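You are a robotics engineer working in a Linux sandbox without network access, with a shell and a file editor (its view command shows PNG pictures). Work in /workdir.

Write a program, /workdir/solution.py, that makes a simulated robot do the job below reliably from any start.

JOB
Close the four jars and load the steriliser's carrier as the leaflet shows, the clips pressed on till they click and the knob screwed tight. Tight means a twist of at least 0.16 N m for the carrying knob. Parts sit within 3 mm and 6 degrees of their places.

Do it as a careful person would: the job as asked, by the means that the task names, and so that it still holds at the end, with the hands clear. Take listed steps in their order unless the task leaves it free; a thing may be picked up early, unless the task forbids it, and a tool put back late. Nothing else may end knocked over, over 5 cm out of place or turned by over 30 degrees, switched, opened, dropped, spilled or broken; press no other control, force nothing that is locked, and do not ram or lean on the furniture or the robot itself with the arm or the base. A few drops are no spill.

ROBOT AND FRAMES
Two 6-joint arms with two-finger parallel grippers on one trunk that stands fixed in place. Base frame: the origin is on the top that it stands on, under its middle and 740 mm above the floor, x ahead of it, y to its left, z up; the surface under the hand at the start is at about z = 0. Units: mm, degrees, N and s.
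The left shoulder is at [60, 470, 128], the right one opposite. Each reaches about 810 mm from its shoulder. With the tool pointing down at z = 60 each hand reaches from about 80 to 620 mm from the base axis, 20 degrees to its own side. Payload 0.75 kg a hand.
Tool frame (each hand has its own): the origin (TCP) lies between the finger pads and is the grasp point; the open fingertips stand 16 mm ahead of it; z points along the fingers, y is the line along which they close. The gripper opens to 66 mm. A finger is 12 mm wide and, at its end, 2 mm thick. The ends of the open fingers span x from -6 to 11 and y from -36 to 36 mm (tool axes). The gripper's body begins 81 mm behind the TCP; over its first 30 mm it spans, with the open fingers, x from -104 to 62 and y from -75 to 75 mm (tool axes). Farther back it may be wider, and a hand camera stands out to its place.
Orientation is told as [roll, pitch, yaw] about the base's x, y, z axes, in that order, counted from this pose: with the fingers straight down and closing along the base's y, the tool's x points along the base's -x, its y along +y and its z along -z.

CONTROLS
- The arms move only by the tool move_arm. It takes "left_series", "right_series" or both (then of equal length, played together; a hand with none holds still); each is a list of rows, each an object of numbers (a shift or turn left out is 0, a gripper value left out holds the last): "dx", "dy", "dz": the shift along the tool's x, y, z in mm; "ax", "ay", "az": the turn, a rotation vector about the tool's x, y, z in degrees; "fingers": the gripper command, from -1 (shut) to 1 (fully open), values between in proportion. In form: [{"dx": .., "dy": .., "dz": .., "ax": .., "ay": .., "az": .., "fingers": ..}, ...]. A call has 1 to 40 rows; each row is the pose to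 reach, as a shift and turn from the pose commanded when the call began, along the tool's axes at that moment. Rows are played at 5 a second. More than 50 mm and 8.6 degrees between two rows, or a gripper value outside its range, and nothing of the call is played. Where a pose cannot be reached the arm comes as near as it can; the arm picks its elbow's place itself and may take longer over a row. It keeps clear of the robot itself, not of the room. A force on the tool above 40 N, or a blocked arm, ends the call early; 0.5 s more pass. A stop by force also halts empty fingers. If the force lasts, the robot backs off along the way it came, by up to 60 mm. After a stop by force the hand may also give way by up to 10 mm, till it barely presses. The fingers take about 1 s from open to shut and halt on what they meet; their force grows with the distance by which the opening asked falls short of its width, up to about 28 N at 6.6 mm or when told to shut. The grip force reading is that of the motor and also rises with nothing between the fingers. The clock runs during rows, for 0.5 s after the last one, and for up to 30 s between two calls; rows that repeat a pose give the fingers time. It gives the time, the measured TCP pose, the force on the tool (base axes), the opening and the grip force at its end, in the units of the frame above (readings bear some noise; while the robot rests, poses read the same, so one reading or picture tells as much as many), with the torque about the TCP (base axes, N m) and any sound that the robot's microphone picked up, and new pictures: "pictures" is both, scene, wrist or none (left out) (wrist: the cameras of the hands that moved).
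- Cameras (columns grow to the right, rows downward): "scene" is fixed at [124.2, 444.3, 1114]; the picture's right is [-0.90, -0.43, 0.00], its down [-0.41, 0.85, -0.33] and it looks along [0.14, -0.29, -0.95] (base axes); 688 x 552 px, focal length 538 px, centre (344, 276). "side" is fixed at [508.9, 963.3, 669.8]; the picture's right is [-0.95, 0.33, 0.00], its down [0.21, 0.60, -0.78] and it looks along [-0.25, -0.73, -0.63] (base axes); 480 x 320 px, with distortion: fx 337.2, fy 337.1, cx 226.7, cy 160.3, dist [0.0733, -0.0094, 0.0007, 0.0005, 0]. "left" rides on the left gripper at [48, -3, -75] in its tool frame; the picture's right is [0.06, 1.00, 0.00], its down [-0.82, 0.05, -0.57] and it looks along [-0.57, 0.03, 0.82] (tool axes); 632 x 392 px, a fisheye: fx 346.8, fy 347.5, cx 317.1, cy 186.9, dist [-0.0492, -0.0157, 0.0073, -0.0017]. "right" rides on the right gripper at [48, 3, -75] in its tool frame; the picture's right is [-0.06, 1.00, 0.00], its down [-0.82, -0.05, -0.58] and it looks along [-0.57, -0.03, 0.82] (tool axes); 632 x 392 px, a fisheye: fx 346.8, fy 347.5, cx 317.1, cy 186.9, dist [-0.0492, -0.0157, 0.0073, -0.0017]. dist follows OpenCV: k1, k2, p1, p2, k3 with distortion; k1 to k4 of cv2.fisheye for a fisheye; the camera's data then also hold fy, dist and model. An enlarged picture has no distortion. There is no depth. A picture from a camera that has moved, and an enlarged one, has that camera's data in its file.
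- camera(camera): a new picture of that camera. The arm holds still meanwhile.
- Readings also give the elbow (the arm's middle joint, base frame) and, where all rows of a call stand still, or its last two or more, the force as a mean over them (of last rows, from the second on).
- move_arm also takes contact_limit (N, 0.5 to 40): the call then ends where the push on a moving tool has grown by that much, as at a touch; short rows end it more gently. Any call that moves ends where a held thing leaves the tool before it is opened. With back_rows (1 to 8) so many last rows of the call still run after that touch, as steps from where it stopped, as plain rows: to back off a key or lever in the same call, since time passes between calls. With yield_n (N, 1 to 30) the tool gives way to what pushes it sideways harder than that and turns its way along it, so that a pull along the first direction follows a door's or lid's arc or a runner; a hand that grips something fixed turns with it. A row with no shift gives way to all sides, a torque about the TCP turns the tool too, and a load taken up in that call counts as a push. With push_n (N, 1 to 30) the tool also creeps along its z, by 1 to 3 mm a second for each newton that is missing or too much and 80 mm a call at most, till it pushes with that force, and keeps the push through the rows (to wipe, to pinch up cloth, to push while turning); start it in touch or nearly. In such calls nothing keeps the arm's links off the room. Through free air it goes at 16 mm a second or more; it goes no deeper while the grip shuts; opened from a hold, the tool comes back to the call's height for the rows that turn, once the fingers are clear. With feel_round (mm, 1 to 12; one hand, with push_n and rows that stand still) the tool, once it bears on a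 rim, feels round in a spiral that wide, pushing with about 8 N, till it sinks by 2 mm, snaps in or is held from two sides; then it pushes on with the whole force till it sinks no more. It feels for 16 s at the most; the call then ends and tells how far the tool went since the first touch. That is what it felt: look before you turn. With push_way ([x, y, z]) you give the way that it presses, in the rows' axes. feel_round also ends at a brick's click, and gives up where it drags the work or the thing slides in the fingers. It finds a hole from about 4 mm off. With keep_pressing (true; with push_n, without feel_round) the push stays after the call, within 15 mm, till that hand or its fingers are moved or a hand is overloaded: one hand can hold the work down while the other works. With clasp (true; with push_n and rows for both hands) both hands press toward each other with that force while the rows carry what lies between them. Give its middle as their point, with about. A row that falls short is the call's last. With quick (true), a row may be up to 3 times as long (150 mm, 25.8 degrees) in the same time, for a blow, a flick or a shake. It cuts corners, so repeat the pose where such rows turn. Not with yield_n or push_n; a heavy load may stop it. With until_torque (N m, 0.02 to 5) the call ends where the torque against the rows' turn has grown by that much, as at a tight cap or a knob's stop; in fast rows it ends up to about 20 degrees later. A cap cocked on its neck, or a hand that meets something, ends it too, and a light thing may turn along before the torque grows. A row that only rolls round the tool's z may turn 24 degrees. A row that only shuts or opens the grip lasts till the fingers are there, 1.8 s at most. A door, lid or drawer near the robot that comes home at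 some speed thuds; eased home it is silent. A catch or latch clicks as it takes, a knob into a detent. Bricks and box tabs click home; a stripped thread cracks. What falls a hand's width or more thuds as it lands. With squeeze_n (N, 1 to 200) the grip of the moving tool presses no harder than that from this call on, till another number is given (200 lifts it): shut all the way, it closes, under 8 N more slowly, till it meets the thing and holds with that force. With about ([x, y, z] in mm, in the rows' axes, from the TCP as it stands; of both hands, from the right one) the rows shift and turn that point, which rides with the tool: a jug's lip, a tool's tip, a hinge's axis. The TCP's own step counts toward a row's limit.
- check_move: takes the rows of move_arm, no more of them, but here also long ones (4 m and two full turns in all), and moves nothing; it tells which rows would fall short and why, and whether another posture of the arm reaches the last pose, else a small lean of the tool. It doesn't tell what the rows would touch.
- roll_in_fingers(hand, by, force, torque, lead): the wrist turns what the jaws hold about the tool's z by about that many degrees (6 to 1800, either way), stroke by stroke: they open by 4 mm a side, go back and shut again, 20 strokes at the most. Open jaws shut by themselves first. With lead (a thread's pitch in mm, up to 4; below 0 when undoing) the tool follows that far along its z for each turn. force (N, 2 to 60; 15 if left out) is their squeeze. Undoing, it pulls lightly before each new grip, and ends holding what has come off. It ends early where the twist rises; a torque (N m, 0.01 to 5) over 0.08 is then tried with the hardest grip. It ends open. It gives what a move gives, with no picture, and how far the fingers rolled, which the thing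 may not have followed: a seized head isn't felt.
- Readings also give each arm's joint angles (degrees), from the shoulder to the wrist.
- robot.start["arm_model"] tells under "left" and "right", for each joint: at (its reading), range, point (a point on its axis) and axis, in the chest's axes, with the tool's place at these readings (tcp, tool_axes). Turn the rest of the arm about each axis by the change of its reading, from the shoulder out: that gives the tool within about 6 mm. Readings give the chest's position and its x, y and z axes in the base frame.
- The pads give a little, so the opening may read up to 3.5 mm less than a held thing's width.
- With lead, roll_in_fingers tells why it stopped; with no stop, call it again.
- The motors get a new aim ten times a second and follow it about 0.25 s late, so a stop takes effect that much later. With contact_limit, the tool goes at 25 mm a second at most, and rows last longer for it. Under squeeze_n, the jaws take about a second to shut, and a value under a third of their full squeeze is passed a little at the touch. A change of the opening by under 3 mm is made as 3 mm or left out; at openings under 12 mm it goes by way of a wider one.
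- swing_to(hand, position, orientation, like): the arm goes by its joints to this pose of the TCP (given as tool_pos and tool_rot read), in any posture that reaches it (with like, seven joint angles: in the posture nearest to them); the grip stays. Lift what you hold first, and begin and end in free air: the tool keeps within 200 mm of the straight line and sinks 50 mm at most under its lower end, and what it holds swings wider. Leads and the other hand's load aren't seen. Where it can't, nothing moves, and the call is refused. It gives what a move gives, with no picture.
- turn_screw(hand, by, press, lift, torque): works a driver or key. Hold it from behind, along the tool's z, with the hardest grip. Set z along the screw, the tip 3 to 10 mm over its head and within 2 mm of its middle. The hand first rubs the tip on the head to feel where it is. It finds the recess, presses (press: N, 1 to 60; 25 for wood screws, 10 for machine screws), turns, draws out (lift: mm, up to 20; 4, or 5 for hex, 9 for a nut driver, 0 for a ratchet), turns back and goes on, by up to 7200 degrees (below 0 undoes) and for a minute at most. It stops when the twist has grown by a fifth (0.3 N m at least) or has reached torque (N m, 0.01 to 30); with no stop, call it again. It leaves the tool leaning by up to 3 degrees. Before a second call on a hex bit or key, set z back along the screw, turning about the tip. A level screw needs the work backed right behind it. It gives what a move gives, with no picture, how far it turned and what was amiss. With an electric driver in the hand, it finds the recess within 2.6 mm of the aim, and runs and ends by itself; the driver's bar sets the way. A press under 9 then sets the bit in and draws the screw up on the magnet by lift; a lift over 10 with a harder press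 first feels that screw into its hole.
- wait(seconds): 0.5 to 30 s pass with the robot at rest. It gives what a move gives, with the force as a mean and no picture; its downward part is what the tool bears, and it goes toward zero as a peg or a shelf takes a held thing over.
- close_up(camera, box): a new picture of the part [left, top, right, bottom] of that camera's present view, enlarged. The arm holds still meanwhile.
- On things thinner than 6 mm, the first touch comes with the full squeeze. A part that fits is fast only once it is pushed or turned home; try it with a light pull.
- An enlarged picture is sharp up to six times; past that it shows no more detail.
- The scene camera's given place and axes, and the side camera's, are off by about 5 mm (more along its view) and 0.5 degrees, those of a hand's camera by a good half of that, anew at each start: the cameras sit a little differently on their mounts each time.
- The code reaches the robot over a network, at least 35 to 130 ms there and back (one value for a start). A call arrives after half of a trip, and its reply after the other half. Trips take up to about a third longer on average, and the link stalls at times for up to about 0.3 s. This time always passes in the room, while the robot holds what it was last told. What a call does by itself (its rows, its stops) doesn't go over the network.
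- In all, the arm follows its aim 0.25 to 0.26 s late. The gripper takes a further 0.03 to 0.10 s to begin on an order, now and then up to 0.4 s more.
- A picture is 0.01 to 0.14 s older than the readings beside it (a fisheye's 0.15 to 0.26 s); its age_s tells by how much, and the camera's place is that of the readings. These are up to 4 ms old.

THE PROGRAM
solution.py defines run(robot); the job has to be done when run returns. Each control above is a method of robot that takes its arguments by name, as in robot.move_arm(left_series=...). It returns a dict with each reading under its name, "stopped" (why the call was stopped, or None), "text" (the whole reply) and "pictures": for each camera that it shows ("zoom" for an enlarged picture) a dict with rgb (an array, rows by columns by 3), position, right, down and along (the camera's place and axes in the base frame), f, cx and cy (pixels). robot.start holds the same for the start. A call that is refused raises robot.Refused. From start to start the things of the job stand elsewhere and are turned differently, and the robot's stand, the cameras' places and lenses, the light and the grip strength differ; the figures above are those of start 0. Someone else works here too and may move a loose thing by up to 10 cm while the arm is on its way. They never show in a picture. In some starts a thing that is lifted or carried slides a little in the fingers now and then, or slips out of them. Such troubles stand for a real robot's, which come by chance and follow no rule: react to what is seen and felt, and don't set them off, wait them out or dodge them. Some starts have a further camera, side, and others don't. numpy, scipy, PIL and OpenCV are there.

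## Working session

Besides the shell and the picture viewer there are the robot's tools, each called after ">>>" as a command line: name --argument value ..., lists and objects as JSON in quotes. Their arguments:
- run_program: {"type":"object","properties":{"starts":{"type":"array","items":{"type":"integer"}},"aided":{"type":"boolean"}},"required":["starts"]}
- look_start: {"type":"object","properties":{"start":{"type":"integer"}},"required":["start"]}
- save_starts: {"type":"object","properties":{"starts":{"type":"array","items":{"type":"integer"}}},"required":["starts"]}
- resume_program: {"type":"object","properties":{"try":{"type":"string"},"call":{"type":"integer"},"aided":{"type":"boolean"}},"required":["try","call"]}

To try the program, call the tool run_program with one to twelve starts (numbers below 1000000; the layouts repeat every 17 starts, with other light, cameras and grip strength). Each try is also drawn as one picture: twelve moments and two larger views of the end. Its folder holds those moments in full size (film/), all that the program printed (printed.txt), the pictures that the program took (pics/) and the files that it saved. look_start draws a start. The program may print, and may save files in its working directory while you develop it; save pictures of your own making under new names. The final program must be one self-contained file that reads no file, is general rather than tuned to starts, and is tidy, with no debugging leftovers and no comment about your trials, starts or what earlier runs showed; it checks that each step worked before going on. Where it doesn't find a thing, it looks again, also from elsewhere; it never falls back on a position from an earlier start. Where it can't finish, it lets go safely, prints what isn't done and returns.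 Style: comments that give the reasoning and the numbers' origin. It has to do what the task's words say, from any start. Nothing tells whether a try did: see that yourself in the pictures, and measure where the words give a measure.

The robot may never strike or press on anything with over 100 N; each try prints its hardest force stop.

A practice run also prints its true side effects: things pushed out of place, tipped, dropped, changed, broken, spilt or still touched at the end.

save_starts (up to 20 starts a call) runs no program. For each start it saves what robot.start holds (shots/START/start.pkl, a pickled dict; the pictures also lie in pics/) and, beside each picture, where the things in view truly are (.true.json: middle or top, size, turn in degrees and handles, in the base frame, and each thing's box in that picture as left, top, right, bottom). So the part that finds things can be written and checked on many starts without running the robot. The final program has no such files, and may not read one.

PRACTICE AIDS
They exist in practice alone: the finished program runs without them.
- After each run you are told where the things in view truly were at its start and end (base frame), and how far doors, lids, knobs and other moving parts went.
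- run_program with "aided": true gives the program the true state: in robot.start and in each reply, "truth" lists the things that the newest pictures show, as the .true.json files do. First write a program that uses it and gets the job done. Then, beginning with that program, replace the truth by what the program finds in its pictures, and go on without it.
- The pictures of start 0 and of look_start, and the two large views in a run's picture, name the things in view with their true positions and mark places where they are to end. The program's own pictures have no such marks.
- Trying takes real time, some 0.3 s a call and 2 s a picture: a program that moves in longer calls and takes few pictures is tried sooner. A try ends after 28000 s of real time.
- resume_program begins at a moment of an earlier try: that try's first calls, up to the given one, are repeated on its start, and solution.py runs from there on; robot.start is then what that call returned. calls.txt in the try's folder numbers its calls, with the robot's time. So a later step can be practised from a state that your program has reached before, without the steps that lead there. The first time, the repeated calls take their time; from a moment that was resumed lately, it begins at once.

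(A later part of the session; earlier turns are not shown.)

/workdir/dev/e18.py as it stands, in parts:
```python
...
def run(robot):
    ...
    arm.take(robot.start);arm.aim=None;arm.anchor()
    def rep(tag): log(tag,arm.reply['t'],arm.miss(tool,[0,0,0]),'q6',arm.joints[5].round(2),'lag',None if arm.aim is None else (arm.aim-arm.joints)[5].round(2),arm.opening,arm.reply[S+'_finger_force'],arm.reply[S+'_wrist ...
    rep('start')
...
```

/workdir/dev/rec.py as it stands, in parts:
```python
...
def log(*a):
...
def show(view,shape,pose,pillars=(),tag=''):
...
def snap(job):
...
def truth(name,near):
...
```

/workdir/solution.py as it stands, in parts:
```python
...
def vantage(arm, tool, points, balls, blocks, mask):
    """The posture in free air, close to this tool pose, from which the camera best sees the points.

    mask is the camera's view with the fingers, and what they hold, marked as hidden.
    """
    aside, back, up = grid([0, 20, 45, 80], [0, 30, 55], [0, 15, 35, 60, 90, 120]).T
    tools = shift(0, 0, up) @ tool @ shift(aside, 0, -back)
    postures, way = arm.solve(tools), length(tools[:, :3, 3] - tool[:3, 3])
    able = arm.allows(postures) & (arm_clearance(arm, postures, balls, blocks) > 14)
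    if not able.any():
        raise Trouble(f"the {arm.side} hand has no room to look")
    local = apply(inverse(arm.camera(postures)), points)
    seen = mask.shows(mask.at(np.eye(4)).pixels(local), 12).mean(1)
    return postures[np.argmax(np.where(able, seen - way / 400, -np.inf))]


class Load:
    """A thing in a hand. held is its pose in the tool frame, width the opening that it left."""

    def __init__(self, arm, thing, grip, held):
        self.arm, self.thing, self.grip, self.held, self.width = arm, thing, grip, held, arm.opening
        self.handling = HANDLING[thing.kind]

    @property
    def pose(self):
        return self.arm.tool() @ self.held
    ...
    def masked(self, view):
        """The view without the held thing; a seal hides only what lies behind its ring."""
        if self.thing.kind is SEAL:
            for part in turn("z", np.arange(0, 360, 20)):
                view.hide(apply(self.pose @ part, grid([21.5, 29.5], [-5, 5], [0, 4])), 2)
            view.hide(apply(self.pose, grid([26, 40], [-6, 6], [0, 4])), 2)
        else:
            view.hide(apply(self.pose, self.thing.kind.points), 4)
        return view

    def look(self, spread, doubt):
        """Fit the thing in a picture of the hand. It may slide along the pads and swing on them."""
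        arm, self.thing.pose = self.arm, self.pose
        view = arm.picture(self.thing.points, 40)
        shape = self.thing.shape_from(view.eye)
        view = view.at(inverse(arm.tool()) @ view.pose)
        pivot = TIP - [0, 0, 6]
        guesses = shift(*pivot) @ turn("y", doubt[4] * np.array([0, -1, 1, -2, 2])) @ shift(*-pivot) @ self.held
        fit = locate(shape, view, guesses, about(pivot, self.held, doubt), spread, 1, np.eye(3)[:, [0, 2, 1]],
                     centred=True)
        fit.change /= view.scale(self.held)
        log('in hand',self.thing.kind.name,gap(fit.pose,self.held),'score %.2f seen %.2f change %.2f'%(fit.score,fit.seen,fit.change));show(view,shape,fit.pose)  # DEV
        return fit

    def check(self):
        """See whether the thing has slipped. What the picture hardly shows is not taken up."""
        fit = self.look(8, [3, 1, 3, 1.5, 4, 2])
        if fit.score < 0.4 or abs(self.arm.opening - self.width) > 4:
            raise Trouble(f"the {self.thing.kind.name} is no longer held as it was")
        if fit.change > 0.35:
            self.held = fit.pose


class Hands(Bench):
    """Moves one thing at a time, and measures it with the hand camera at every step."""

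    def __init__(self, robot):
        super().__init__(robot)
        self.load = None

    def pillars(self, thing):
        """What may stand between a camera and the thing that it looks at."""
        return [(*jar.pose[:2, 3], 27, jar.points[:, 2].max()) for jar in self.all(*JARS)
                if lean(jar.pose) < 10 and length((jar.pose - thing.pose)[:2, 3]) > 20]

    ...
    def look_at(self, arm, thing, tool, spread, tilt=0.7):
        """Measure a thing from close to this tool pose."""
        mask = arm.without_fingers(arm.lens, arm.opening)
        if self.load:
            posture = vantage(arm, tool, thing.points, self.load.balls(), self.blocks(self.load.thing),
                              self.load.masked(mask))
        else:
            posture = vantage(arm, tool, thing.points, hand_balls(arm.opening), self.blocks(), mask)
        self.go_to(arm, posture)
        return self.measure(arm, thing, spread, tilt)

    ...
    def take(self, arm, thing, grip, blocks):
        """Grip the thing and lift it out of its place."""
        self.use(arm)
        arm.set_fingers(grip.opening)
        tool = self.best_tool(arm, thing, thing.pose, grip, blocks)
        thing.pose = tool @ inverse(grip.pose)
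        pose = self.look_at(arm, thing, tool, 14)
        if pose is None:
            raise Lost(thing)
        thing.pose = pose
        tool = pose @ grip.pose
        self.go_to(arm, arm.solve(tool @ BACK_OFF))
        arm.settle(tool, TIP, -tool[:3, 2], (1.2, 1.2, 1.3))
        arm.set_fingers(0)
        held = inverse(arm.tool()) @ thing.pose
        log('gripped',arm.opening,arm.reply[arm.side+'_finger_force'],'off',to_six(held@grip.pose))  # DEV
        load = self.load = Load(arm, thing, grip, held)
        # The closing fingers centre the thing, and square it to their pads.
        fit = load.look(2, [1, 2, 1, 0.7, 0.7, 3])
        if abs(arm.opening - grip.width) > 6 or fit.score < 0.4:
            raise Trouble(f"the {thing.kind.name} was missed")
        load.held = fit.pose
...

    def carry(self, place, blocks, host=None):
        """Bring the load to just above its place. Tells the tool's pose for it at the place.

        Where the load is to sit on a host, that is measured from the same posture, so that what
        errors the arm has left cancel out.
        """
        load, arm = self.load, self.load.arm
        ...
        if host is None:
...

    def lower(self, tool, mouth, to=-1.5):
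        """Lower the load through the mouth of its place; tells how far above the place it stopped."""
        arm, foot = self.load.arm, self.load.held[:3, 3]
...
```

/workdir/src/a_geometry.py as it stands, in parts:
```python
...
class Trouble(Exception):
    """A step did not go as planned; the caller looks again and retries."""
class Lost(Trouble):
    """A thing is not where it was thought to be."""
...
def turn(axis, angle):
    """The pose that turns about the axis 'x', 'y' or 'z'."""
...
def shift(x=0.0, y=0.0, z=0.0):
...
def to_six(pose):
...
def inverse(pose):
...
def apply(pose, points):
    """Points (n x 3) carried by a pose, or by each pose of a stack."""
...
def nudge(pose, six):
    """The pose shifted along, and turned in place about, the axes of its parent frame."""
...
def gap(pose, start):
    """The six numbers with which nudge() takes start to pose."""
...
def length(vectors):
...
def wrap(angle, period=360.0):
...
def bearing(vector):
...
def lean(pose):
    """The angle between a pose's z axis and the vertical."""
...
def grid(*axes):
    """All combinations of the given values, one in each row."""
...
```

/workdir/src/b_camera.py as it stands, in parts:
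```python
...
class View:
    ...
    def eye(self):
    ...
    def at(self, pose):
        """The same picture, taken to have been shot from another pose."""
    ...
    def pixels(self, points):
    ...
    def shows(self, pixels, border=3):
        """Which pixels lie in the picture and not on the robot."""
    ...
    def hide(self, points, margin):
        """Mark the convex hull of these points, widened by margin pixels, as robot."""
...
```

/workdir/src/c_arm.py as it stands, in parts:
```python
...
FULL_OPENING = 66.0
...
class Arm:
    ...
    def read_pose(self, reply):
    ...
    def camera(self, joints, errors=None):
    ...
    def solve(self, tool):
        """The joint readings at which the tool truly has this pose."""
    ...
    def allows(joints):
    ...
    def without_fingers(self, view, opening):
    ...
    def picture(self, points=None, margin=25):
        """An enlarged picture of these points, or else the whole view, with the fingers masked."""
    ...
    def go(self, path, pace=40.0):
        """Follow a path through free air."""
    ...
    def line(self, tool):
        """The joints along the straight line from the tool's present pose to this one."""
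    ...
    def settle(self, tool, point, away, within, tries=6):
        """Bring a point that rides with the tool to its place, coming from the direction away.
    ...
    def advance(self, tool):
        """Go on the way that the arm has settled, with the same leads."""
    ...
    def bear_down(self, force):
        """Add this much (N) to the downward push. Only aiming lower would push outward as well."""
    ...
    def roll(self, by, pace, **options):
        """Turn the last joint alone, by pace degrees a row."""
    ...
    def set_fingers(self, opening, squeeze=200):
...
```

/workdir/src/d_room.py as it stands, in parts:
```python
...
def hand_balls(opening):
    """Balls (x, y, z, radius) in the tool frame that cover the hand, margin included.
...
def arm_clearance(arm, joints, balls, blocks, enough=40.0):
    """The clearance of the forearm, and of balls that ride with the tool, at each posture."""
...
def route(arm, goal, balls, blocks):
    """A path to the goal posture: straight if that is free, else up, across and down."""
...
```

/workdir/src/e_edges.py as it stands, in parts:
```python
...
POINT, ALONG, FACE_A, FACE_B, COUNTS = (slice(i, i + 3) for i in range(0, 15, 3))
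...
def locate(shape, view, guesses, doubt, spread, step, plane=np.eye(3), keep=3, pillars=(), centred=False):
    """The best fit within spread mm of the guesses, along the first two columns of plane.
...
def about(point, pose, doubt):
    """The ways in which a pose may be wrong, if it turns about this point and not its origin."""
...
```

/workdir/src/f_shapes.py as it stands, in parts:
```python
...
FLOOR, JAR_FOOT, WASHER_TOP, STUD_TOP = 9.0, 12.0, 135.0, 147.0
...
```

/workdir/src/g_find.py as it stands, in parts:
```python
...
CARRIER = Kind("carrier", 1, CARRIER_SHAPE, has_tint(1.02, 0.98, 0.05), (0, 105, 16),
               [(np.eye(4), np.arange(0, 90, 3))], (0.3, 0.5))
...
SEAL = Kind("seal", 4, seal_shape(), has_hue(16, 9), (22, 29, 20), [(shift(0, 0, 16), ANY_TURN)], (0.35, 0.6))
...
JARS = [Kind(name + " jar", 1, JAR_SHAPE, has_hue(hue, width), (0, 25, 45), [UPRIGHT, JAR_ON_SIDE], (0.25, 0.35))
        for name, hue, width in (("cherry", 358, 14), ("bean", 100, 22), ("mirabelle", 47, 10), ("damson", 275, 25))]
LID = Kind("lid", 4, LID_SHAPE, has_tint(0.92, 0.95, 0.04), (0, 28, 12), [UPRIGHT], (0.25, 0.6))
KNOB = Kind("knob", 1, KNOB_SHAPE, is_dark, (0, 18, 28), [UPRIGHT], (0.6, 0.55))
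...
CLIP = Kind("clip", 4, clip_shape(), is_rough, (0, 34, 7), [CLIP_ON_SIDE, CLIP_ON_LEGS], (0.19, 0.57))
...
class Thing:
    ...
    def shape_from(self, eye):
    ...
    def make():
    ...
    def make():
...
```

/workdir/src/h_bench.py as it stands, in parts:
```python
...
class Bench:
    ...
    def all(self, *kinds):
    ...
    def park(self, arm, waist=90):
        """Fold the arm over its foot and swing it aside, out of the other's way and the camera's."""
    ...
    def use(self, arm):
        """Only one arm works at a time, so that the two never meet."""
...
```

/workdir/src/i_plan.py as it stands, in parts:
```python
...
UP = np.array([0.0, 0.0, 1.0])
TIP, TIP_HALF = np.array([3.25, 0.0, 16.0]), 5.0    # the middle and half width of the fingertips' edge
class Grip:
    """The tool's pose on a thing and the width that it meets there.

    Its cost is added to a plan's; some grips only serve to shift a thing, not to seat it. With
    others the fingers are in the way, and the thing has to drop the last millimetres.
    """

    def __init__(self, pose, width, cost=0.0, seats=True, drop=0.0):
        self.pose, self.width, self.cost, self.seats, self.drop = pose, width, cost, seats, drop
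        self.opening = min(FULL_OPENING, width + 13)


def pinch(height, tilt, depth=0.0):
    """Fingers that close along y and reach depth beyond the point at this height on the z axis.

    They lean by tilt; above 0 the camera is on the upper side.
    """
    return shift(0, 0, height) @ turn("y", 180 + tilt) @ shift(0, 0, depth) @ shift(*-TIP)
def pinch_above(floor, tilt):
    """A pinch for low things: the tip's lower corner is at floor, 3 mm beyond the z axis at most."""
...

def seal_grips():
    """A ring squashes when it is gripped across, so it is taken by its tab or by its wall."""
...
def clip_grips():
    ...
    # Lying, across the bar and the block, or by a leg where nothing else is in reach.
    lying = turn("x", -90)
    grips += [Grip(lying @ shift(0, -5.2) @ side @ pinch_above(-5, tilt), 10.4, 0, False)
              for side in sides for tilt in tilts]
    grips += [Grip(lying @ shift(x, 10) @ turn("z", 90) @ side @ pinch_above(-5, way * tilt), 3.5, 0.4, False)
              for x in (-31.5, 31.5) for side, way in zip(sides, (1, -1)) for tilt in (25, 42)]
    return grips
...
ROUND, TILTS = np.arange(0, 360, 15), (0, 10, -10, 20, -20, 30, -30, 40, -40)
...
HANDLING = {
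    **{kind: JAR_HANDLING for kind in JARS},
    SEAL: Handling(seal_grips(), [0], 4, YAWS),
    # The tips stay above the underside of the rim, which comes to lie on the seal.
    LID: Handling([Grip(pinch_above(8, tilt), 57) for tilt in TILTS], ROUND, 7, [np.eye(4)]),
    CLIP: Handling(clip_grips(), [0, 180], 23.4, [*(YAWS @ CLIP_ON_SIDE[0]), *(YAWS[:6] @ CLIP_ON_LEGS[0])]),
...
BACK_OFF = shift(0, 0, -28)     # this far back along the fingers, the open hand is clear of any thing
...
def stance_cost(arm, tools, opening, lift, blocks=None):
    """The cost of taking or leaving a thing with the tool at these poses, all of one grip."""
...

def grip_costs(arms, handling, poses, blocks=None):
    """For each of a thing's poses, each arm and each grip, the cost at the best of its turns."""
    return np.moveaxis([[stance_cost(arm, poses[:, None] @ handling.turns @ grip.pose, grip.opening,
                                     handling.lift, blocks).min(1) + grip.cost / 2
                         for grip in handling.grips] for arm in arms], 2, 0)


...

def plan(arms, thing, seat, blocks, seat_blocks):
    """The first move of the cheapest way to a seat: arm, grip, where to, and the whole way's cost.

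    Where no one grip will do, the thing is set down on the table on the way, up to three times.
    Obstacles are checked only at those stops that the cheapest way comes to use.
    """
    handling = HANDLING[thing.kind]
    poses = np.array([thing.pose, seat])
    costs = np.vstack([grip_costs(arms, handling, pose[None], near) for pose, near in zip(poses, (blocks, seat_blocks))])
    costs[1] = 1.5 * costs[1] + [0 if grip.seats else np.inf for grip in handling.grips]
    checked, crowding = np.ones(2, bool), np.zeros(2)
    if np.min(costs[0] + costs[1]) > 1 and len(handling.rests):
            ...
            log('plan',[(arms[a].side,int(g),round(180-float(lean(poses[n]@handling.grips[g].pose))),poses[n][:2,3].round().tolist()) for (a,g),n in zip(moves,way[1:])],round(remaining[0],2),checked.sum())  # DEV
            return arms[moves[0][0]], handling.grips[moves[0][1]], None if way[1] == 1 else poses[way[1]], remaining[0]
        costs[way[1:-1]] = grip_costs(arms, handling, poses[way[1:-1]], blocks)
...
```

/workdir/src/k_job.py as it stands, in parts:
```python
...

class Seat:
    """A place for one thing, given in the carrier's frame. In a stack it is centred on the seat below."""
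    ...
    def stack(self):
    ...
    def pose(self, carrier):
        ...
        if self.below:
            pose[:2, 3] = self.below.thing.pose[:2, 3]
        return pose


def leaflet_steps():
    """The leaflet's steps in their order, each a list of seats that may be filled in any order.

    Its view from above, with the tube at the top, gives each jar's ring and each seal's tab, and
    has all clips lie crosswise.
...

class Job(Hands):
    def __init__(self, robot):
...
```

```bash
cd /workdir; cp -r src /tmp/src_ctx6; python3 - <<'EOF'
import re
def sub(f,a,b,n=1):
    s=open(f).read();assert s.count(a)>=1,(f,a);open(f,'w').write(s.replace(a,b) if n==0 else s.replace(a,b,n))
f='src/i_plan.py'
sub(f,'''    Its cost is added to a plan's; some grips only serve to shift a thing, not to seat it. With
    others the fingers are in the way, and the thing has to drop the last millimetres.
    """

    def __init__(self, pose, width, cost=0.0, seats=True, drop=0.0):
        self.pose, self.width, self.cost, self.seats, self.drop = pose, width, cost, seats, drop
        self.opening = min(FULL_OPENING, width + 13)
''','''    Its cost is added to a plan's; some grips only serve to shift a thing, not to seat it. With
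    others the fingers are in the way, and the thing has to drop the last millimetres. A light,
    thin part may be met askew, by any of the angles in skews: the closing fingers turn it straight.
    """

    def __init__(self, pose, width, cost=0.0, seats=True, drop=0.0, skews=(0,)):
        self.pose, self.width, self.cost, self.seats, self.drop, self.skews = pose, width, cost, seats, drop, skews
        self.opening = min(FULL_OPENING, width + 13 + max(skews) / 10)

    def swivelled(self, poses, skew):
        """The thing's poses, turned about the upright through the fingertips."""
        tips = np.moveaxis(apply(poses @ self.pose, [TIP])[..., 0, :], -1, 0)
        return shift(*tips) @ turn("z", skew) @ shift(*-tips) @ poses
''')
sub(f,'''def seal_grips():''','''def touch(height, tilt):
    """Fingertips that press, with their lower corners, on a level at this height."""
    sin, cos = np.sin(np.radians(tilt)), np.cos(np.radians(tilt))
    return shift(-np.sign(tilt) * TIP_HALF * cos) @ pinch(height + TIP_HALF * abs(sin), tilt)


def seal_grips():''')
sub(f,'''    lying = turn("x", -90)
    grips += [Grip(lying @ shift(0, -5.2) @ side @ pinch_above(-5, tilt), 10.4, 0, False)
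              for side in sides for tilt in tilts]
    grips += [Grip(lying @ shift(x, 10) @ turn("z", 90) @ side @ pinch_above(-5, way * tilt), 3.5, 0.4, False)
              for x in (-31.5, 31.5) for side, way in zip(sides, (1, -1)) for tilt in (25, 42)]''',
'''    lying, skews = turn("x", -90), (0, 15, -15, 30, -30)
    grips += [Grip(lying @ shift(0, -5.2) @ side @ pinch_above(-5, tilt), 10.4, 0, False, skews=skews)
              for side in sides for tilt in (*tilts, -55)]
    grips += [Grip(lying @ shift(x, 10) @ turn("z", 90) @ side @ pinch_above(-5, tilt), 3.5, 0.6, False, skews=skews)
              for x in (-31.5, 31.5) for side in sides for tilt in (25, 42, -25, -42, -55)]''')
sub(f,'for tilt in TILTS], ROUND, 7,','for tilt in (*TILTS, -50)], ROUND, 7,')
sub(f,'''def grip_costs(arms, handling, poses, blocks=None):
    """For each of a thing's poses, each arm and each grip, the cost at the best of its turns."""
    return np.moveaxis([[stance_cost(arm, poses[:, None] @ handling.turns @ grip.pose, grip.opening,
                                     handling.lift, blocks).min(1) + grip.cost / 2
                         for grip in handling.grips] for arm in arms], 2, 0)
''','''def turn_costs(arm, handling, grip, poses, blocks, picking):
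    """The cost of a grip for each of its skews, each of a thing's poses and each of its turns."""
    return np.array([stance_cost(arm, grip.swivelled(poses[:, None] @ handling.turns, skew) @ grip.pose,
                                 grip.opening, handling.lift, blocks) + grip.cost / 2 + abs(skew) / 40
                     for skew in (grip.skews if picking else [0])])


def grip_costs(arms, handling, poses, blocks=None, picking=False):
    """For each of a thing's poses, each arm and each grip, the cost at the best of its turns."""
    return np.moveaxis([[turn_costs(arm, handling, grip, poses, blocks, picking).min((0, 2))
                         for grip in handling.grips] for arm in arms], 2, 0)


def best_turn(arm, thing, grip, pose, blocks, picking=False):
    """Of the poses in which the thing is the same, the one that suits the arm best, and the skew."""
    handling = HANDLING[thing.kind]
    costs = turn_costs(arm, handling, grip, pose[None], blocks, picking)[:, 0]
    if not np.isfinite(costs.min()):
        raise Trouble(f"the {arm.side} hand has no room for the {thing.kind.name}")
    skew, best = np.unravel_index(costs.argmin(), costs.shape)
    return pose @ handling.turns[best], grip.skews[skew]
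''')
sub(f,'''def plan(arms, thing, seat, blocks, seat_blocks):
    """The first move of the cheapest way to a seat: arm, grip, where to, and the whole way's cost.

    Where no one grip will do, the thing is set down on the table on the way, up to three times.
    Obstacles are checked only at those stops that the cheapest way comes to use.
    """
    handling = HANDLING[thing.kind]
    poses = np.array([thing.pose, seat])
    costs = np.vstack([grip_costs(arms, handling, pose[None], near) for pose, near in zip(poses, (blocks, seat_blocks))])
    costs[1] = 1.5 * costs[1] + [0 if grip.seats else np.inf for grip in handling.grips]
''','''def plan(arms, thing, seat, blocks, seat_blocks, failures):
    """The first move of the cheapest way to a seat: arm, grip, and where to (None for the seat).

    Where no one grip will do, the thing is set down on the table on the way, up to three times.
    Obstacles are checked only at those stops that the cheapest way comes to use. failures holds
    the pairs of arm and grip that have gone wrong; others get their turn first.
    """
    handling = HANDLING[thing.kind]
    poses = np.array([thing.pose, seat])
    costs = np.vstack([grip_costs(arms, handling, poses[:1], blocks, picking=True),
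                       1.5 * grip_costs(arms, handling, poses[1:], seat_blocks)])
    costs[1] += [0 if grip.seats else np.inf for grip in handling.grips]
    costs += [[0.2 * failures.count((arm, grip)) ** 2 for grip in handling.grips] for arm in arms]
''')
sub(f,'''None if way[1] == 1 else poses[way[1]], remaining[0]''','''None if way[1] == 1 else poses[way[1]]''')
EOF
cat > src/j_hands.py <<'EOF'
# ---------------------------------------------------------------------------------------------
# Taking things and putting them down
# ---------------------------------------------------------------------------------------------

def vantage(arm, tool, points, balls, blocks, mask):
    """The posture in free air, close to this tool pose, from which the camera best sees the points.

    mask is the camera's view with the fingers, and what they hold, marked as hidden.
    """
    aside, back, up = grid([0, 12, 25, 40, 60, 80], [0, 30, 55], [0, 15, 35, 60, 90, 120]).T
    tools = shift(0, 0, up) @ tool @ shift(aside, 0, -back)
    postures, way = arm.solve(tools), length(tools[:, :3, 3] - tool[:3, 3])
    able = arm.allows(postures) & (arm_clearance(arm, postures, balls, blocks) > 14)
    if not able.any():
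        raise Trouble(f"the {arm.side} hand has no room to look")
    local = apply(inverse(arm.camera(postures)), points)
    seen = mask.shows(mask.at(np.eye(4)).pixels(local), 12).mean(1)
    return postures[np.argmax(np.where(able, seen - way / 450, -np.inf))]


class Load:
    """A thing in a hand. held is its pose in the tool frame, width the opening that it left."""

    PIVOT = TIP - [0, 0, 6]     # the middle of what the pads touch

    def __init__(self, arm, thing, grip, held):
        self.arm, self.thing, self.grip, self.held, self.width = arm, thing, grip, held, arm.opening
        self.handling = HANDLING[thing.kind]
        self.origin = self.pose

    @property
    def pose(self):
        return self.arm.tool() @ self.held

    def balls(self):
        points = apply(self.held, self.thing.kind.points[::4])
        return np.vstack([hand_balls(self.width), np.column_stack([points, np.full(len(points), 2)])])

    def masked(self, view):
        """The view without the held thing; a seal hides only what lies behind its ring."""
        if self.thing.kind is SEAL:
            for part in turn("z", np.arange(0, 360, 20)):
                view.hide(apply(self.pose @ part, grid([21.5, 29.5], [-5, 5], [0, 4])), 2)
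            view.hide(apply(self.pose, grid([26, 40], [-6, 6], [0, 4])), 2)
        else:
            view.hide(apply(self.pose, self.thing.kind.points), 4)
        return view

    def look(self, usual, spread, wide):
        """Fit the thing in a picture of the hand, and tell whether it is there.

        Much of it is hidden by the fingers, and a free fit would wander along the line of sight.
        So it is held to the usual doubt, unless the wide one clearly fits better.
        """
        arm, self.thing.pose = self.arm, self.pose
        view = arm.picture(self.thing.points, 40)
        shape = self.thing.shape_from(view.eye)
        view = view.at(inverse(arm.tool()) @ view.pose)
        fits = []
        for reach, doubt in ((1, usual), (spread, wide)):
            swings = [turn(axis, times * size) for axis, size in zip("yz", doubt[4:]) for times in (0, -1, 1, -2, 2)]
            guesses = shift(*self.PIVOT) @ np.array(swings) @ shift(*-self.PIVOT) @ self.held
            fits.append(locate(shape, view, guesses, about(self.PIVOT, self.held, doubt), reach, 1,
                               np.eye(3)[:, [0, 2, 1]], centred=True))
        fit = fits[int(fits[1].score > fits[0].score + 0.06)]
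        log('in hand',self.thing.kind.name,gap(fit.pose,self.held),'score %.2f %.2f seen %.2f'%(fits[0].score,fits[1].score,fit.seen),'open',arm.opening,'WIDE %s'%'!' if fit is fits[1] else gap(fits[1].pose,self.held));show(view,shape,fit.pose)  # DEV
        if fit.score > 0.4:
            self.held = fit.pose
        return fit.score > 0.4

    def check(self):
        """See whether the thing has slid along the pads, swung on them or slipped out."""
        if abs(self.arm.opening - self.width) > 4 or not self.look([0.4, 0.3, 0.4, 0.4, 1, 0.5], 10, [4, 1, 4, 2, 6, 3]):
            raise Trouble(f"the {self.thing.kind.name} is no longer held as it was")


class Hands(Bench):
    """Moves one thing at a time, and measures it with the hand camera at every step."""

    def __init__(self, robot):
        super().__init__(robot)
        self.load = None

    def pillars(self, thing):
        """What may stand between a camera and the thing that it looks at."""
        return [(*other.pose[:2, 3], 27, other.points[:, 2].max()) for other in self.all(*JARS, LID)
                if lean(other.pose) < 10 and length((other.pose - thing.pose)[:2, 3]) > 20]

    def fit(self, arm, thing, spread, settled=False):
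        """Fit the thing within spread mm of where it is thought to be, in a new picture.

        The height of a settled thing is known, which counts where only a part of it is in sight.
        """
        view = arm.picture(thing.points, 30 + 2 * spread)
        view = self.load.masked(view) if self.load else view
        shape, pillars = thing.shape_from(view.eye), self.pillars(thing)
        yaws = [0] if lean(thing.pose) < 10 and thing.kind not in (SEAL, CLIP, CARRIER) else [0, -spread / 2, spread / 2]
        guesses = [nudge(thing.pose, [0, 0, z, 0, 0, yaw]) for z in ([0] if settled else [0, -2, 2]) for yaw in yaws]
        pivot = apply(thing.pose, [shape.edges[:, POINT].mean(0)])[0]
        doubt = [spread, spread, 0.8, 0.5, 0.5, 4] if settled else [3, 3, 2, 1.5, 1.5, 4]
        fit = locate(shape, view, guesses, about(pivot, thing.pose, doubt), spread, max(0.7, spread / 10),
                     pillars=pillars, centred=settled)
        log('measure',thing.kind.name,'moved',gap(fit.pose,thing.pose),'score %.2f seen %.2f'%(fit.score,fit.seen));show(view,shape,fit.pose,pillars)  # DEV
        return fit

    def measure(self, arm, thing, spread, settled=False):
        """The thing's pose. Where it isn't found at once, it is looked for farther round."""
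        for reach in (spread, 2 * spread + 4):
            fit = self.fit(arm, thing, reach, settled)
            if fit.score > thing.kind.enough[1] and fit.seen > 0.2:
                return fit.pose
        raise Lost(thing)

    def go_to(self, arm, tool):
        self.go_by_joints(arm, arm.solve(tool))

    def go_by_joints(self, arm, posture):
        arm.go(route(arm, posture, *self.bulk(arm)))

    def bulk(self, arm):
        """The balls that ride with this hand, and the blocks that they have to keep clear of."""
        if self.load:
            return self.load.balls(), self.blocks(self.load.thing)
        return hand_balls(arm.opening), self.blocks()

    def look_at(self, arm, thing, tool, spread, settled=False):
        """Measure a thing from close to this tool pose."""
        mask = arm.without_fingers(arm.lens, arm.opening)
        points = apply(thing.pose, thing.shape_from((tool @ arm.mount)[:3, 3] + 60 * UP).edges[:, POINT])
        self.go_by_joints(arm, vantage(arm, tool, points, *self.bulk(arm), self.load.masked(mask) if self.load else mask))
        return self.measure(arm, thing, spread, settled)

    def take(self, arm, thing, grip, blocks):
        """Grip the thing and lift it out of its place."""
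        self.use(arm)
        arm.set_fingers(grip.opening)
        thing.pose, skew = best_turn(arm, thing, grip, thing.pose, blocks, picking=True)
        thing.pose = self.look_at(arm, thing, grip.swivelled(thing.pose, skew) @ grip.pose, 14)
        tool = grip.swivelled(thing.pose, skew) @ grip.pose
        self.go_to(arm, tool @ BACK_OFF)
        # Someone may have moved it since, so one last look before the fingers go down round it.
        fit = self.fit(arm, thing, 1.5, settled=True)
        if fit.seen > 0.2 and fit.score < 0.6 * thing.kind.enough[1]:
            raise Lost(thing)
        arm.settle(tool, TIP, -tool[:3, 2], (1.2, 1.2, 1.3))
        arm.set_fingers(0)
        load = Load(arm, thing, grip, inverse(arm.tool()) @ tool @ inverse(grip.pose))
        log('gripped',arm.opening,arm.reply[arm.side+'_finger_force'],'skew',skew,'off',to_six(load.held@grip.pose))  # DEV
        # The closing fingers centre the thing, and square it to their pads.
        if abs(arm.opening - grip.width) > 6 or not load.look([0.6, 2, 0.6, 0.7, 0.7, 3], 4, [2, 2, 2, 3, 3, 5]):
            self.open_up(arm, grip.opening)
            raise Trouble(f"the {thing.kind.name} was missed")
        self.load = load
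        self.lift(load.handling.lift)

    def lift(self, height):
        arm = self.load.arm
        arm.go(arm.line(shift(0, 0, height) @ arm.tool()), pace=10)

    def carry(self, place, blocks, host=None):
        """Bring the load to just above its place. Tells the tool's pose for it at the place.

        Where the load is to sit on a host, that is measured from the same posture, so that what
        errors the arm has left cancel out.
        """
        load, arm = self.load, self.load.arm
        lift = shift(0, 0, load.handling.lift)
        place, _ = best_turn(arm, load.thing, load.grip, place, blocks)
        if host is None:
            self.go_to(arm, lift @ place @ inverse(load.held))
        else:
            pose = self.look_at(arm, host, lift @ place @ inverse(load.held), 3, settled=True)
            place = shift(*apply(pose @ inverse(host.pose), [place[:3, 3]])[0] - place[:3, 3]) @ place
            host.pose[:2, 3] = pose[:2, 3]
            self.go_to(arm, lift @ place @ inverse(load.held))
        load.check()
        return place @ inverse(load.held)

    def lower(self, tool, mouth, to=-1.5):
        """Lower the load through the mouth of its place; tells how far above the place it stopped."""
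        arm, foot = self.load.arm, self.load.held[:3, 3]
        arm.settle(shift(0, 0, mouth + 3) @ tool, foot, UP, (0.6, 0.6, 2.0))
        for height in np.linspace(mouth + 3, to, int((mouth + 3 - to) / 10) + 2)[1:]:
            stopped = arm.advance(shift(0, 0, height) @ tool)
            log('  down',round(height,1),arm.miss(tool, foot),arm.reply[arm.side+'_wrist_force'],arm.reply['stopped'],arm.reply.get('heard'))  # DEV
            if stopped:
                raise Trouble(f"the {arm.side} arm was stopped: {stopped}")
            # The arm gives by about 1 mm for each newton, so lagging by 7 mm means a light touch.
            if arm.miss(tool, foot)[2] > height + 7:
                break
        return arm.miss(tool, foot)[2]

    @staticmethod
    def open_up(arm, opening):
        arm.set_fingers(opening)
        arm.go(arm.line(arm.tool() @ BACK_OFF), pace=10)

    def let_go(self):
        load, self.load = self.load, None
        load.thing.pose = load.pose
        self.open_up(load.arm, load.grip.opening)

    def put_back(self):
        """Free the hand: the place that the load came from is known to have room for it."""
        load, arm = self.load, self.load.arm
        arm.set_fingers(0)
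        if arm.opening < load.width - 4:
            self.load, load.thing.pose = None, load.pose
            raise Lost(load.thing)
        tool = load.origin @ inverse(load.held)
        self.go_to(arm, shift(0, 0, load.handling.lift) @ tool)
        self.lower(tool, load.handling.mouth, 0)
        self.let_go()

    def reach_over(self, arm, tools, opening, blocks, costs=0):
        """Choose the handiest of these tool poses, and bring the hand to just above it."""
        costs = stance_cost(arm, tools, opening, 18, blocks) + costs
        if not np.isfinite(costs.min()):
            raise Trouble(f"the {arm.side} hand has no room")
        arm.set_fingers(opening)
        self.go_to(arm, shift(0, 0, 18) @ tools[costs.argmin()])
        return tools[costs.argmin()]


EOF
python3 - <<'EOF'
f='/workdir/src/k_job.py'
s=open(f).read()
s=s[:s.index('class Job(Hands):')]
s=s.replace('''            pose[:2, 3] = self.below.thing.pose[:2, 3]
        return pose
''','''            pose[:2, 3] = self.below.thing.pose[:2, 3]
        return pose

    def miss(self, thing, carrier):
        """A thing's shift from this seat along the seat's axes, and its turn about the upright."""
        local = inverse(self.pose(carrier)) @ thing.pose
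        return local[:3, 3], wrap(bearing(local[:3, 0]), 360 / len(HANDLING[self.kind].turns))
''')
s+='''def askew(tools, direction):
    """A cost for fingers that do not close along this direction."""
    return 2 * np.sin(np.radians(bearing(tools[:, :3, 1]) - bearing(direction))) ** 2


def all_round(pose, make, *arguments):
    """The tool poses that make() gives for each tilt, at each turn about the pose's z axis."""
    height, *rest = arguments
    return ((pose @ turn("z", ROUND))[:, None] @ np.array([make(height, tilt, *rest) for tilt in TILTS])).reshape(-1, 4, 4)


class Job(Hands):
    SPARE_TRIES = 8     # for each step of the leaflet

    def __init__(self, robot):
        super().__init__(robot)
        self.steps = leaflet_steps()
        self.failures = []      # (thing, arm, grip) of the moves that went wrong
        self.move = None

    @property
    def carrier(self):
        return self.all(CARRIER)[0]

    @property
    def seated(self):
        return [seat.thing for step in self.steps for seat in step if seat.thing]

    def loose(self, kind):
        return [thing for thing in self.all(kind) if thing not in self.seated]

    # ----- one thing

    def choose(self, seats):
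        """The next thing and its seat: as few things as possible should have to change hands."""
        things = list(dict.fromkeys(thing for seat in seats for thing in self.loose(seat.kind)))
        handling = HANDLING[seats[0].kind]
        places = np.array([seat.pose(self.carrier) for seat in seats])
        at_things = grip_costs(self.arms, handling, np.array([thing.pose for thing in things]))
        costs = np.minimum(at_things[:, None] + 1.5 * grip_costs(self.arms, handling, places), 4).min(3)
        for (i, thing), (j, seat) in itertools.product(enumerate(things), enumerate(seats)):
            costs[i, j] += 1e3 * (thing.kind is not seat.kind) + 2 * sum(failed is thing for failed, *_ in self.failures)
            # One that lies askew on a seat has to be seen to before another is put there.
            costs[i, j] -= 100 * (length((thing.pose - places[j])[:2, 3]) < 35)
        pairs = zip(*optimize.linear_sum_assignment(costs.min(2)))
        i, j = min(pairs, key=lambda pair: np.min(costs[pair] + [arm in self.parked for arm in self.arms]))
        return things[i], seats[j]

    def fetch(self, thing, seat):
        """Get the thing into a grip that can seat it, by way of the table where it needs another."""
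        for _ in range(6):
            under = [other for other in self.seated if length((other.pose - thing.pose)[:2, 3]) < 20]
            here, there = self.blocks(thing, *under), self.blocks(thing, *seat.stack)
            self.move = thing, None, None
            arm, grip, stop = plan(self.arms, thing, seat.pose(self.carrier), here, there,
                                   [failure[1:] for failure in self.failures])
            self.move = thing, arm, grip
            self.take(arm, thing, grip, here)
            if stop is None:
                return
            self.lower(self.carry(stop, here), 0)
            self.let_go()
        raise Trouble(f"the {thing.kind.name} does not get to its place")

    def put_in(self, seat):
        """Lower the load into its seat. Where it lands on the rim, it is lifted and aimed anew."""
        load = self.load
        host = next(thing for thing in (*seat.stack, self.carrier) if thing.kind is not LID)    # glass hardly shows
        for _ in range(3):
            tool = self.carry(seat.pose(self.carrier), self.blocks(load.thing, *seat.stack), host)
            self.cur=(tool,seat);snap(self)  # DEV
            mouth = load.handling.mouth
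            if seat.kind is KNOB:
                if self.lower(tool, mouth, THREAD - 4) < mouth + 2 and self.start_thread(tool):
                    return tool
            elif self.lower(tool, mouth, load.grip.drop - 1.5) < max(0.6 * mouth, load.grip.drop + 4.5):
                return tool
            load.arm.go(load.arm.line(shift(0, 0, load.handling.lift) @ tool), pace=10)
        raise Trouble(f"the {seat.kind.name} does not go in")

    def fill(self, thing, seat):
        self.fetch(thing, seat)
        arm = self.load.arm
        tool = self.put_in(seat)
        self.let_go()
        if seat.kind is not KNOB:
            thing.pose = self.look_at(arm, thing, tool, 5)
            offset, _ = seat.miss(thing, self.carrier)
            log('LET GO',thing.kind.name,*seat.miss(thing,self.carrier),lean(thing.pose));truth(thing.kind.name,thing.middle)  # DEV
            # A seal or a clip stands high, and may lean, until it is pressed.
            high, leaning = (7, 9) if seat.kind in (SEAL, CLIP) else (4.5, 3.5)
            if length(offset[:2]) > 4.5 or abs(offset[2]) > high or lean(thing.pose) > leaning:
                raise Trouble(f"the {thing.kind.name} sits askew")
        if seat.kind is SEAL:
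            self.press_seal(arm, thing, seat, tool)
        if seat.kind is CLIP:
            self.press_clip(arm, thing, seat, tool)
        seat.thing = thing
        log('PLACED',thing.kind.name,*seat.miss(thing,self.carrier),lean(thing.pose),'t',arm.reply['t']);truth(thing.kind.name,thing.middle);snap(self)  # DEV

    # ----- seals and clips

    def press(self, arm, thing, seat, top, opening, direction, forces):
        """Press with the fingertips on the thing's top, harder step by step; tells if it snapped."""
        flat = shift(*thing.pose[:2, 3], seat.pose(self.carrier)[2, 3]) @ turn("z", bearing(direction))
        tools = all_round(flat, touch, top)
        tool = self.reach_over(arm, tools, opening, self.blocks(thing, *seat.stack), askew(tools, direction))
        arm.settle(shift(0, 0, 8) @ tool, TIP, UP, (0.8, 0.8, 2))
        arm.advance(shift(0, 0, -2) @ tool)
        for force in forces:
            log('  press',arm.miss(tool,TIP),arm.reply[arm.side+'_wrist_force'],arm.reply['stopped'],arm.reply.get('heard'))  # DEV
            if arm.reply["stopped"] or arm.reply.get("heard"):
                break
            arm.bear_down(force)
        log('  press',arm.miss(tool,TIP),arm.reply[arm.side+'_wrist_force'],arm.reply['stopped'],arm.reply.get('heard'))  # DEV
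        snapped = "snap" in (arm.reply.get("heard") or "")
        arm.go(arm.line(shift(0, 0, 20) @ tool), pace=10)
        return snapped

    def square_seal(self, arm, seal, seat):
        """Pinch seal and flange together. That centres the seal, and the jar is turned with its tab."""
        axis = shift(*seal.pose[:2, 3] / 2 + seat.below.thing.pose[:2, 3] / 2, JAR_FOOT)
        tools = all_round(axis, pinch, 74.5, 2)
        on_tab = askew(tools, seal.pose[:3, 0]) < 0.4       # within 27 degrees of it
        tool = self.reach_over(arm, tools, FULL_OPENING, self.blocks(seal, *seat.stack),
                               np.where(on_tab, np.inf, askew(tools, seal.pose[:3, 2])))
        arm.settle(tool, TIP, UP, (1.2, 1.2, 1.3))
        arm.set_fingers(0)
        _, yaw = seat.miss(seal, self.carrier)
        arm.advance(axis @ turn("z", -yaw) @ inverse(axis) @ tool)
        seal.pose = axis @ turn("z", -yaw) @ inverse(axis) @ seal.pose
        self.open_up(arm, FULL_OPENING)

    def press_seal(self, arm, seal, seat, tool):
        """A seal rests on the lip's chamfer until it is pushed down on both sides, with some 10 N."""
        for done in range(4):
            if lean(seal.pose) > 2.2 or abs(seat.miss(seal, self.carrier)[1]) > 2.5:
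                self.square_seal(arm, seal, seat)
                seal.pose = self.look_at(arm, seal, tool, 4)
            self.press(arm, seal, seat, 4, 50, seal.pose[:3, 2], [9, 9])
            seal.pose = self.look_at(arm, seal, tool, 4)
            log('PRESSED',*seat.miss(seal,self.carrier),lean(seal.pose));truth('seal',seal.middle)  # DEV
            if lean(seal.pose) < 1.3 + 0.4 * done and abs(seat.miss(seal, self.carrier)[1]) < 2.5 + 0.5 * done:
                return
        raise Trouble("the seal does not lie flat")

    def press_clip(self, arm, clip, seat, tool):
        """Press till it snaps. It cannot be shifted afterwards, so it has to sit true before."""
        seal = seat.stack[1]
        for _ in range(3):
            seat.below.thing.pose[:2, 3] = seal.pose[:2, 3] = self.measure(arm, seal, 3, settled=True)[:2, 3]
            offset, yaw = seat.miss(clip, self.carrier)
            log('CLIP',offset,yaw,lean(clip.pose))  # DEV
            if abs(offset[1]) > 2 or abs(yaw) > 3:
                raise Trouble("the clip sits askew")
            # The robot ends a push at 40 N.
            if self.press(arm, clip, seat, 10.4, 0, clip.pose[:3, 1], [4] * 10):
                clip.pose = seat.pose(self.carrier)
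                return
            arm.set_fingers(50)
            clip.pose = self.look_at(arm, clip, tool, 5)
        raise Trouble("the clip does not snap on")

    # ----- the knob

    @staticmethod
    def stroke(arm, tool):
        """The readings between which the wrist rolls the knob.

        A leaning tool tips its pads as it rolls, and is rolled only as far as keeps that under 5 degrees.
        """
        tilt = 180 - lean(tool)
        if tilt < 5:
            return -150, 150
        half = np.degrees(np.arcsin(np.sin(np.radians(5)) / np.sin(np.radians(tilt))))
        return np.clip(arm.solve(tool)[5] + [-half, half], -160, 160)

    @staticmethod
    def twist(arm):
        """The torque on the wrist's last joint. Its friction makes up about 0.05 N m of it."""
        return abs(arm.read_pose(arm.reply)[:3, 2] @ arm.reply[arm.side + "_wrist_torque"])

    def screw(self, arm, last):
        """Roll the gripped knob on to this reading of the wrist; tells whether it has come tight."""
        while last - arm.joints[5] > 8:
            # With 14 N the pads slip at about 0.35 N m, which spares the thread when the knob seats.
            arm.set_fingers(0, 14)
            for part in np.diff(np.linspace(arm.aim[5], last, int((last - arm.aim[5]) / 100) + 2)):
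                stopped = arm.roll(part, 15, until_torque=0.15)
                log('  roll',arm.joints[5].round(1),round(self.twist(arm),2),arm.tool()[:3,3],arm.reply[arm.side+'_wrist_force'],stopped,arm.reply.get('heard'))  # DEV
                if stopped or self.twist(arm) > 0.2:
                    break
            else:
                return False
            # The soft wrist gives 0.16 N m a degree, so single degrees dose the last twist.
            arm.set_fingers(0)
            for _ in range(12):
                stopped = arm.roll(1, 2)
                log('  tighten',arm.joints[5].round(1),round(self.twist(arm),2),stopped,arm.reply.get('heard'))  # DEV
                if stopped:
                    raise Trouble(f"the {arm.side} arm was stopped: {stopped}")
                if self.twist(arm) > TIGHT:
                    return True
        return False

    def start_thread(self, tool):
        """Give the knob a first turn, and try with a light pull whether the thread has taken."""
        arm = self.load.arm
        self.screw(arm, self.stroke(arm, tool)[1])
        before = arm.tool()[2, 3]
        arm.bear_down(-11)      # 4 N of this only take back the push
        log('PULL',arm.tool()[2,3]-before,arm.reply[arm.side+'_wrist_force'],arm.opening)  # DEV
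        held = arm.tool()[2, 3] - before < 2.5
        arm.bear_down(7)
        if not held:
            arm.set_fingers(0)
        return held

    def tighten_knob(self):
        """Screw the knob down stroke by stroke, with the hand following it."""
        seat, handling = self.steps[4][0], HANDLING[KNOB]
        knob, place, blocks = seat.thing, seat.pose(self.carrier), self.blocks(seat.thing)
        costs = grip_costs(self.arms, handling, place[None], blocks)[0] + [1e3 * (not grip.seats) for grip in handling.grips]
        best = np.unravel_index(costs.argmin(), costs.shape)
        arm, grip = self.arms[best[0]], handling.grips[best[1]]
        self.use(arm)
        arm.set_fingers(grip.opening)
        tool = best_turn(arm, knob, grip, place, blocks)[0] @ grip.pose
        knob.pose = self.look_at(arm, knob, tool, 4)
        tool = shift(*(knob.pose - place)[:2, 3]) @ tool
        first, last = self.stroke(arm, tool)
        height = np.clip(knob.pose[2, 3] - WASHER_TOP, 0, THREAD)
        for done in range(int(1.5 * THREAD / PITCH * 360 / (last - first))):
            start = arm.tool(np.append(arm.solve(shift(0, 0, height) @ tool)[:5], first))
            if done:
                arm.go([np.append(arm.joints[:5], first)])
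            else:
                self.go_to(arm, start @ BACK_OFF)
            arm.settle(start, [0, 0, 0], UP, (0.7, 0.7, 2))
            tight = self.screw(arm, last)
            arm.set_fingers(grip.opening)
            height = max(0, height - PITCH * (last - first) / 360)
            if tight:
                self.open_up(arm, grip.opening)
                knob.pose[2, 3] = WASHER_TOP + height
                knob.pose = self.look_at(arm, knob, tool, 4)
                log('TIGHT',done,height,knob.pose[:3,3],'t',arm.reply['t']);snap(self)  # DEV
                if knob.pose[2, 3] > WASHER_TOP + 4.5:
                    raise Trouble("the knob is stuck above its washer")
                return
        raise Trouble("the knob does not come tight")

    # ----- the whole job

    def attempt(self, action, tries):
        """Do something, and after each trouble put things in order and try again."""
        trouble = None
        for _ in range(tries):
            try:
                self.recover(trouble)
                return action()
            except Trouble as new:
                print("Trouble:", new)
                log('TROUBLE',new,_tb.format_exc().splitlines()[-6:-1:2]);snap(self)  # DEV
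                trouble = new
                if self.move:
                    self.failures.append(self.move)
                    self.move = None
        raise trouble

    def recover(self, trouble):
        if isinstance(trouble, Lost):
            self.forget(trouble.thing)
        if self.load:
            self.put_back()
        if self.lost:
            self.find_again()

    def fill_next(self, step):
        seats = [seat for seat in step if seat.thing is None]
        if not any(self.loose(seat.kind) for seat in seats):
            self.survey()
            if not any(self.loose(seat.kind) for seat in seats):
                raise Trouble(f"no {seats[0].kind.name} is to be found")
        self.fill(*self.choose(seats))
        self.move, self.failures = None, []

    def work(self):
        if not self.things:  # DEV
          self.attempt(self.set_up, 3);snap(self)  # DEV
          for t in self.things: log(t.kind.name,to_six(t.pose))  # DEV
        for step in self.steps:
            while any(seat.thing is None for seat in step):
                self.attempt(functools.partial(self.fill_next, step), self.SPARE_TRIES)
            if step[0].kind is KNOB and not self.tight:
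                self.attempt(self.tighten_knob, 3)
                self.tight = True


def run(robot):
    job = Job(robot)
    job.work()
    for arm in job.arms:
        job.park(arm)
'''
s=s.replace('''class Seat:''','''# The knob drops 3.5 mm over its stud before the thread begins; it sinks by 1.25 mm a turn.
THREAD, PITCH = 8.5, 1.25
TIGHT = 0.42    # N m as read: twice what is asked, with the wrist's friction on top


class Seat:''')
s=s.replace("        self.move = None\n\n    @property\n    def carrier","        self.move = None\n        self.tight = False\n\n    @property\n    def carrier",1)
open(f,'w').write(s)
EOF
```

```text
(no output)
```

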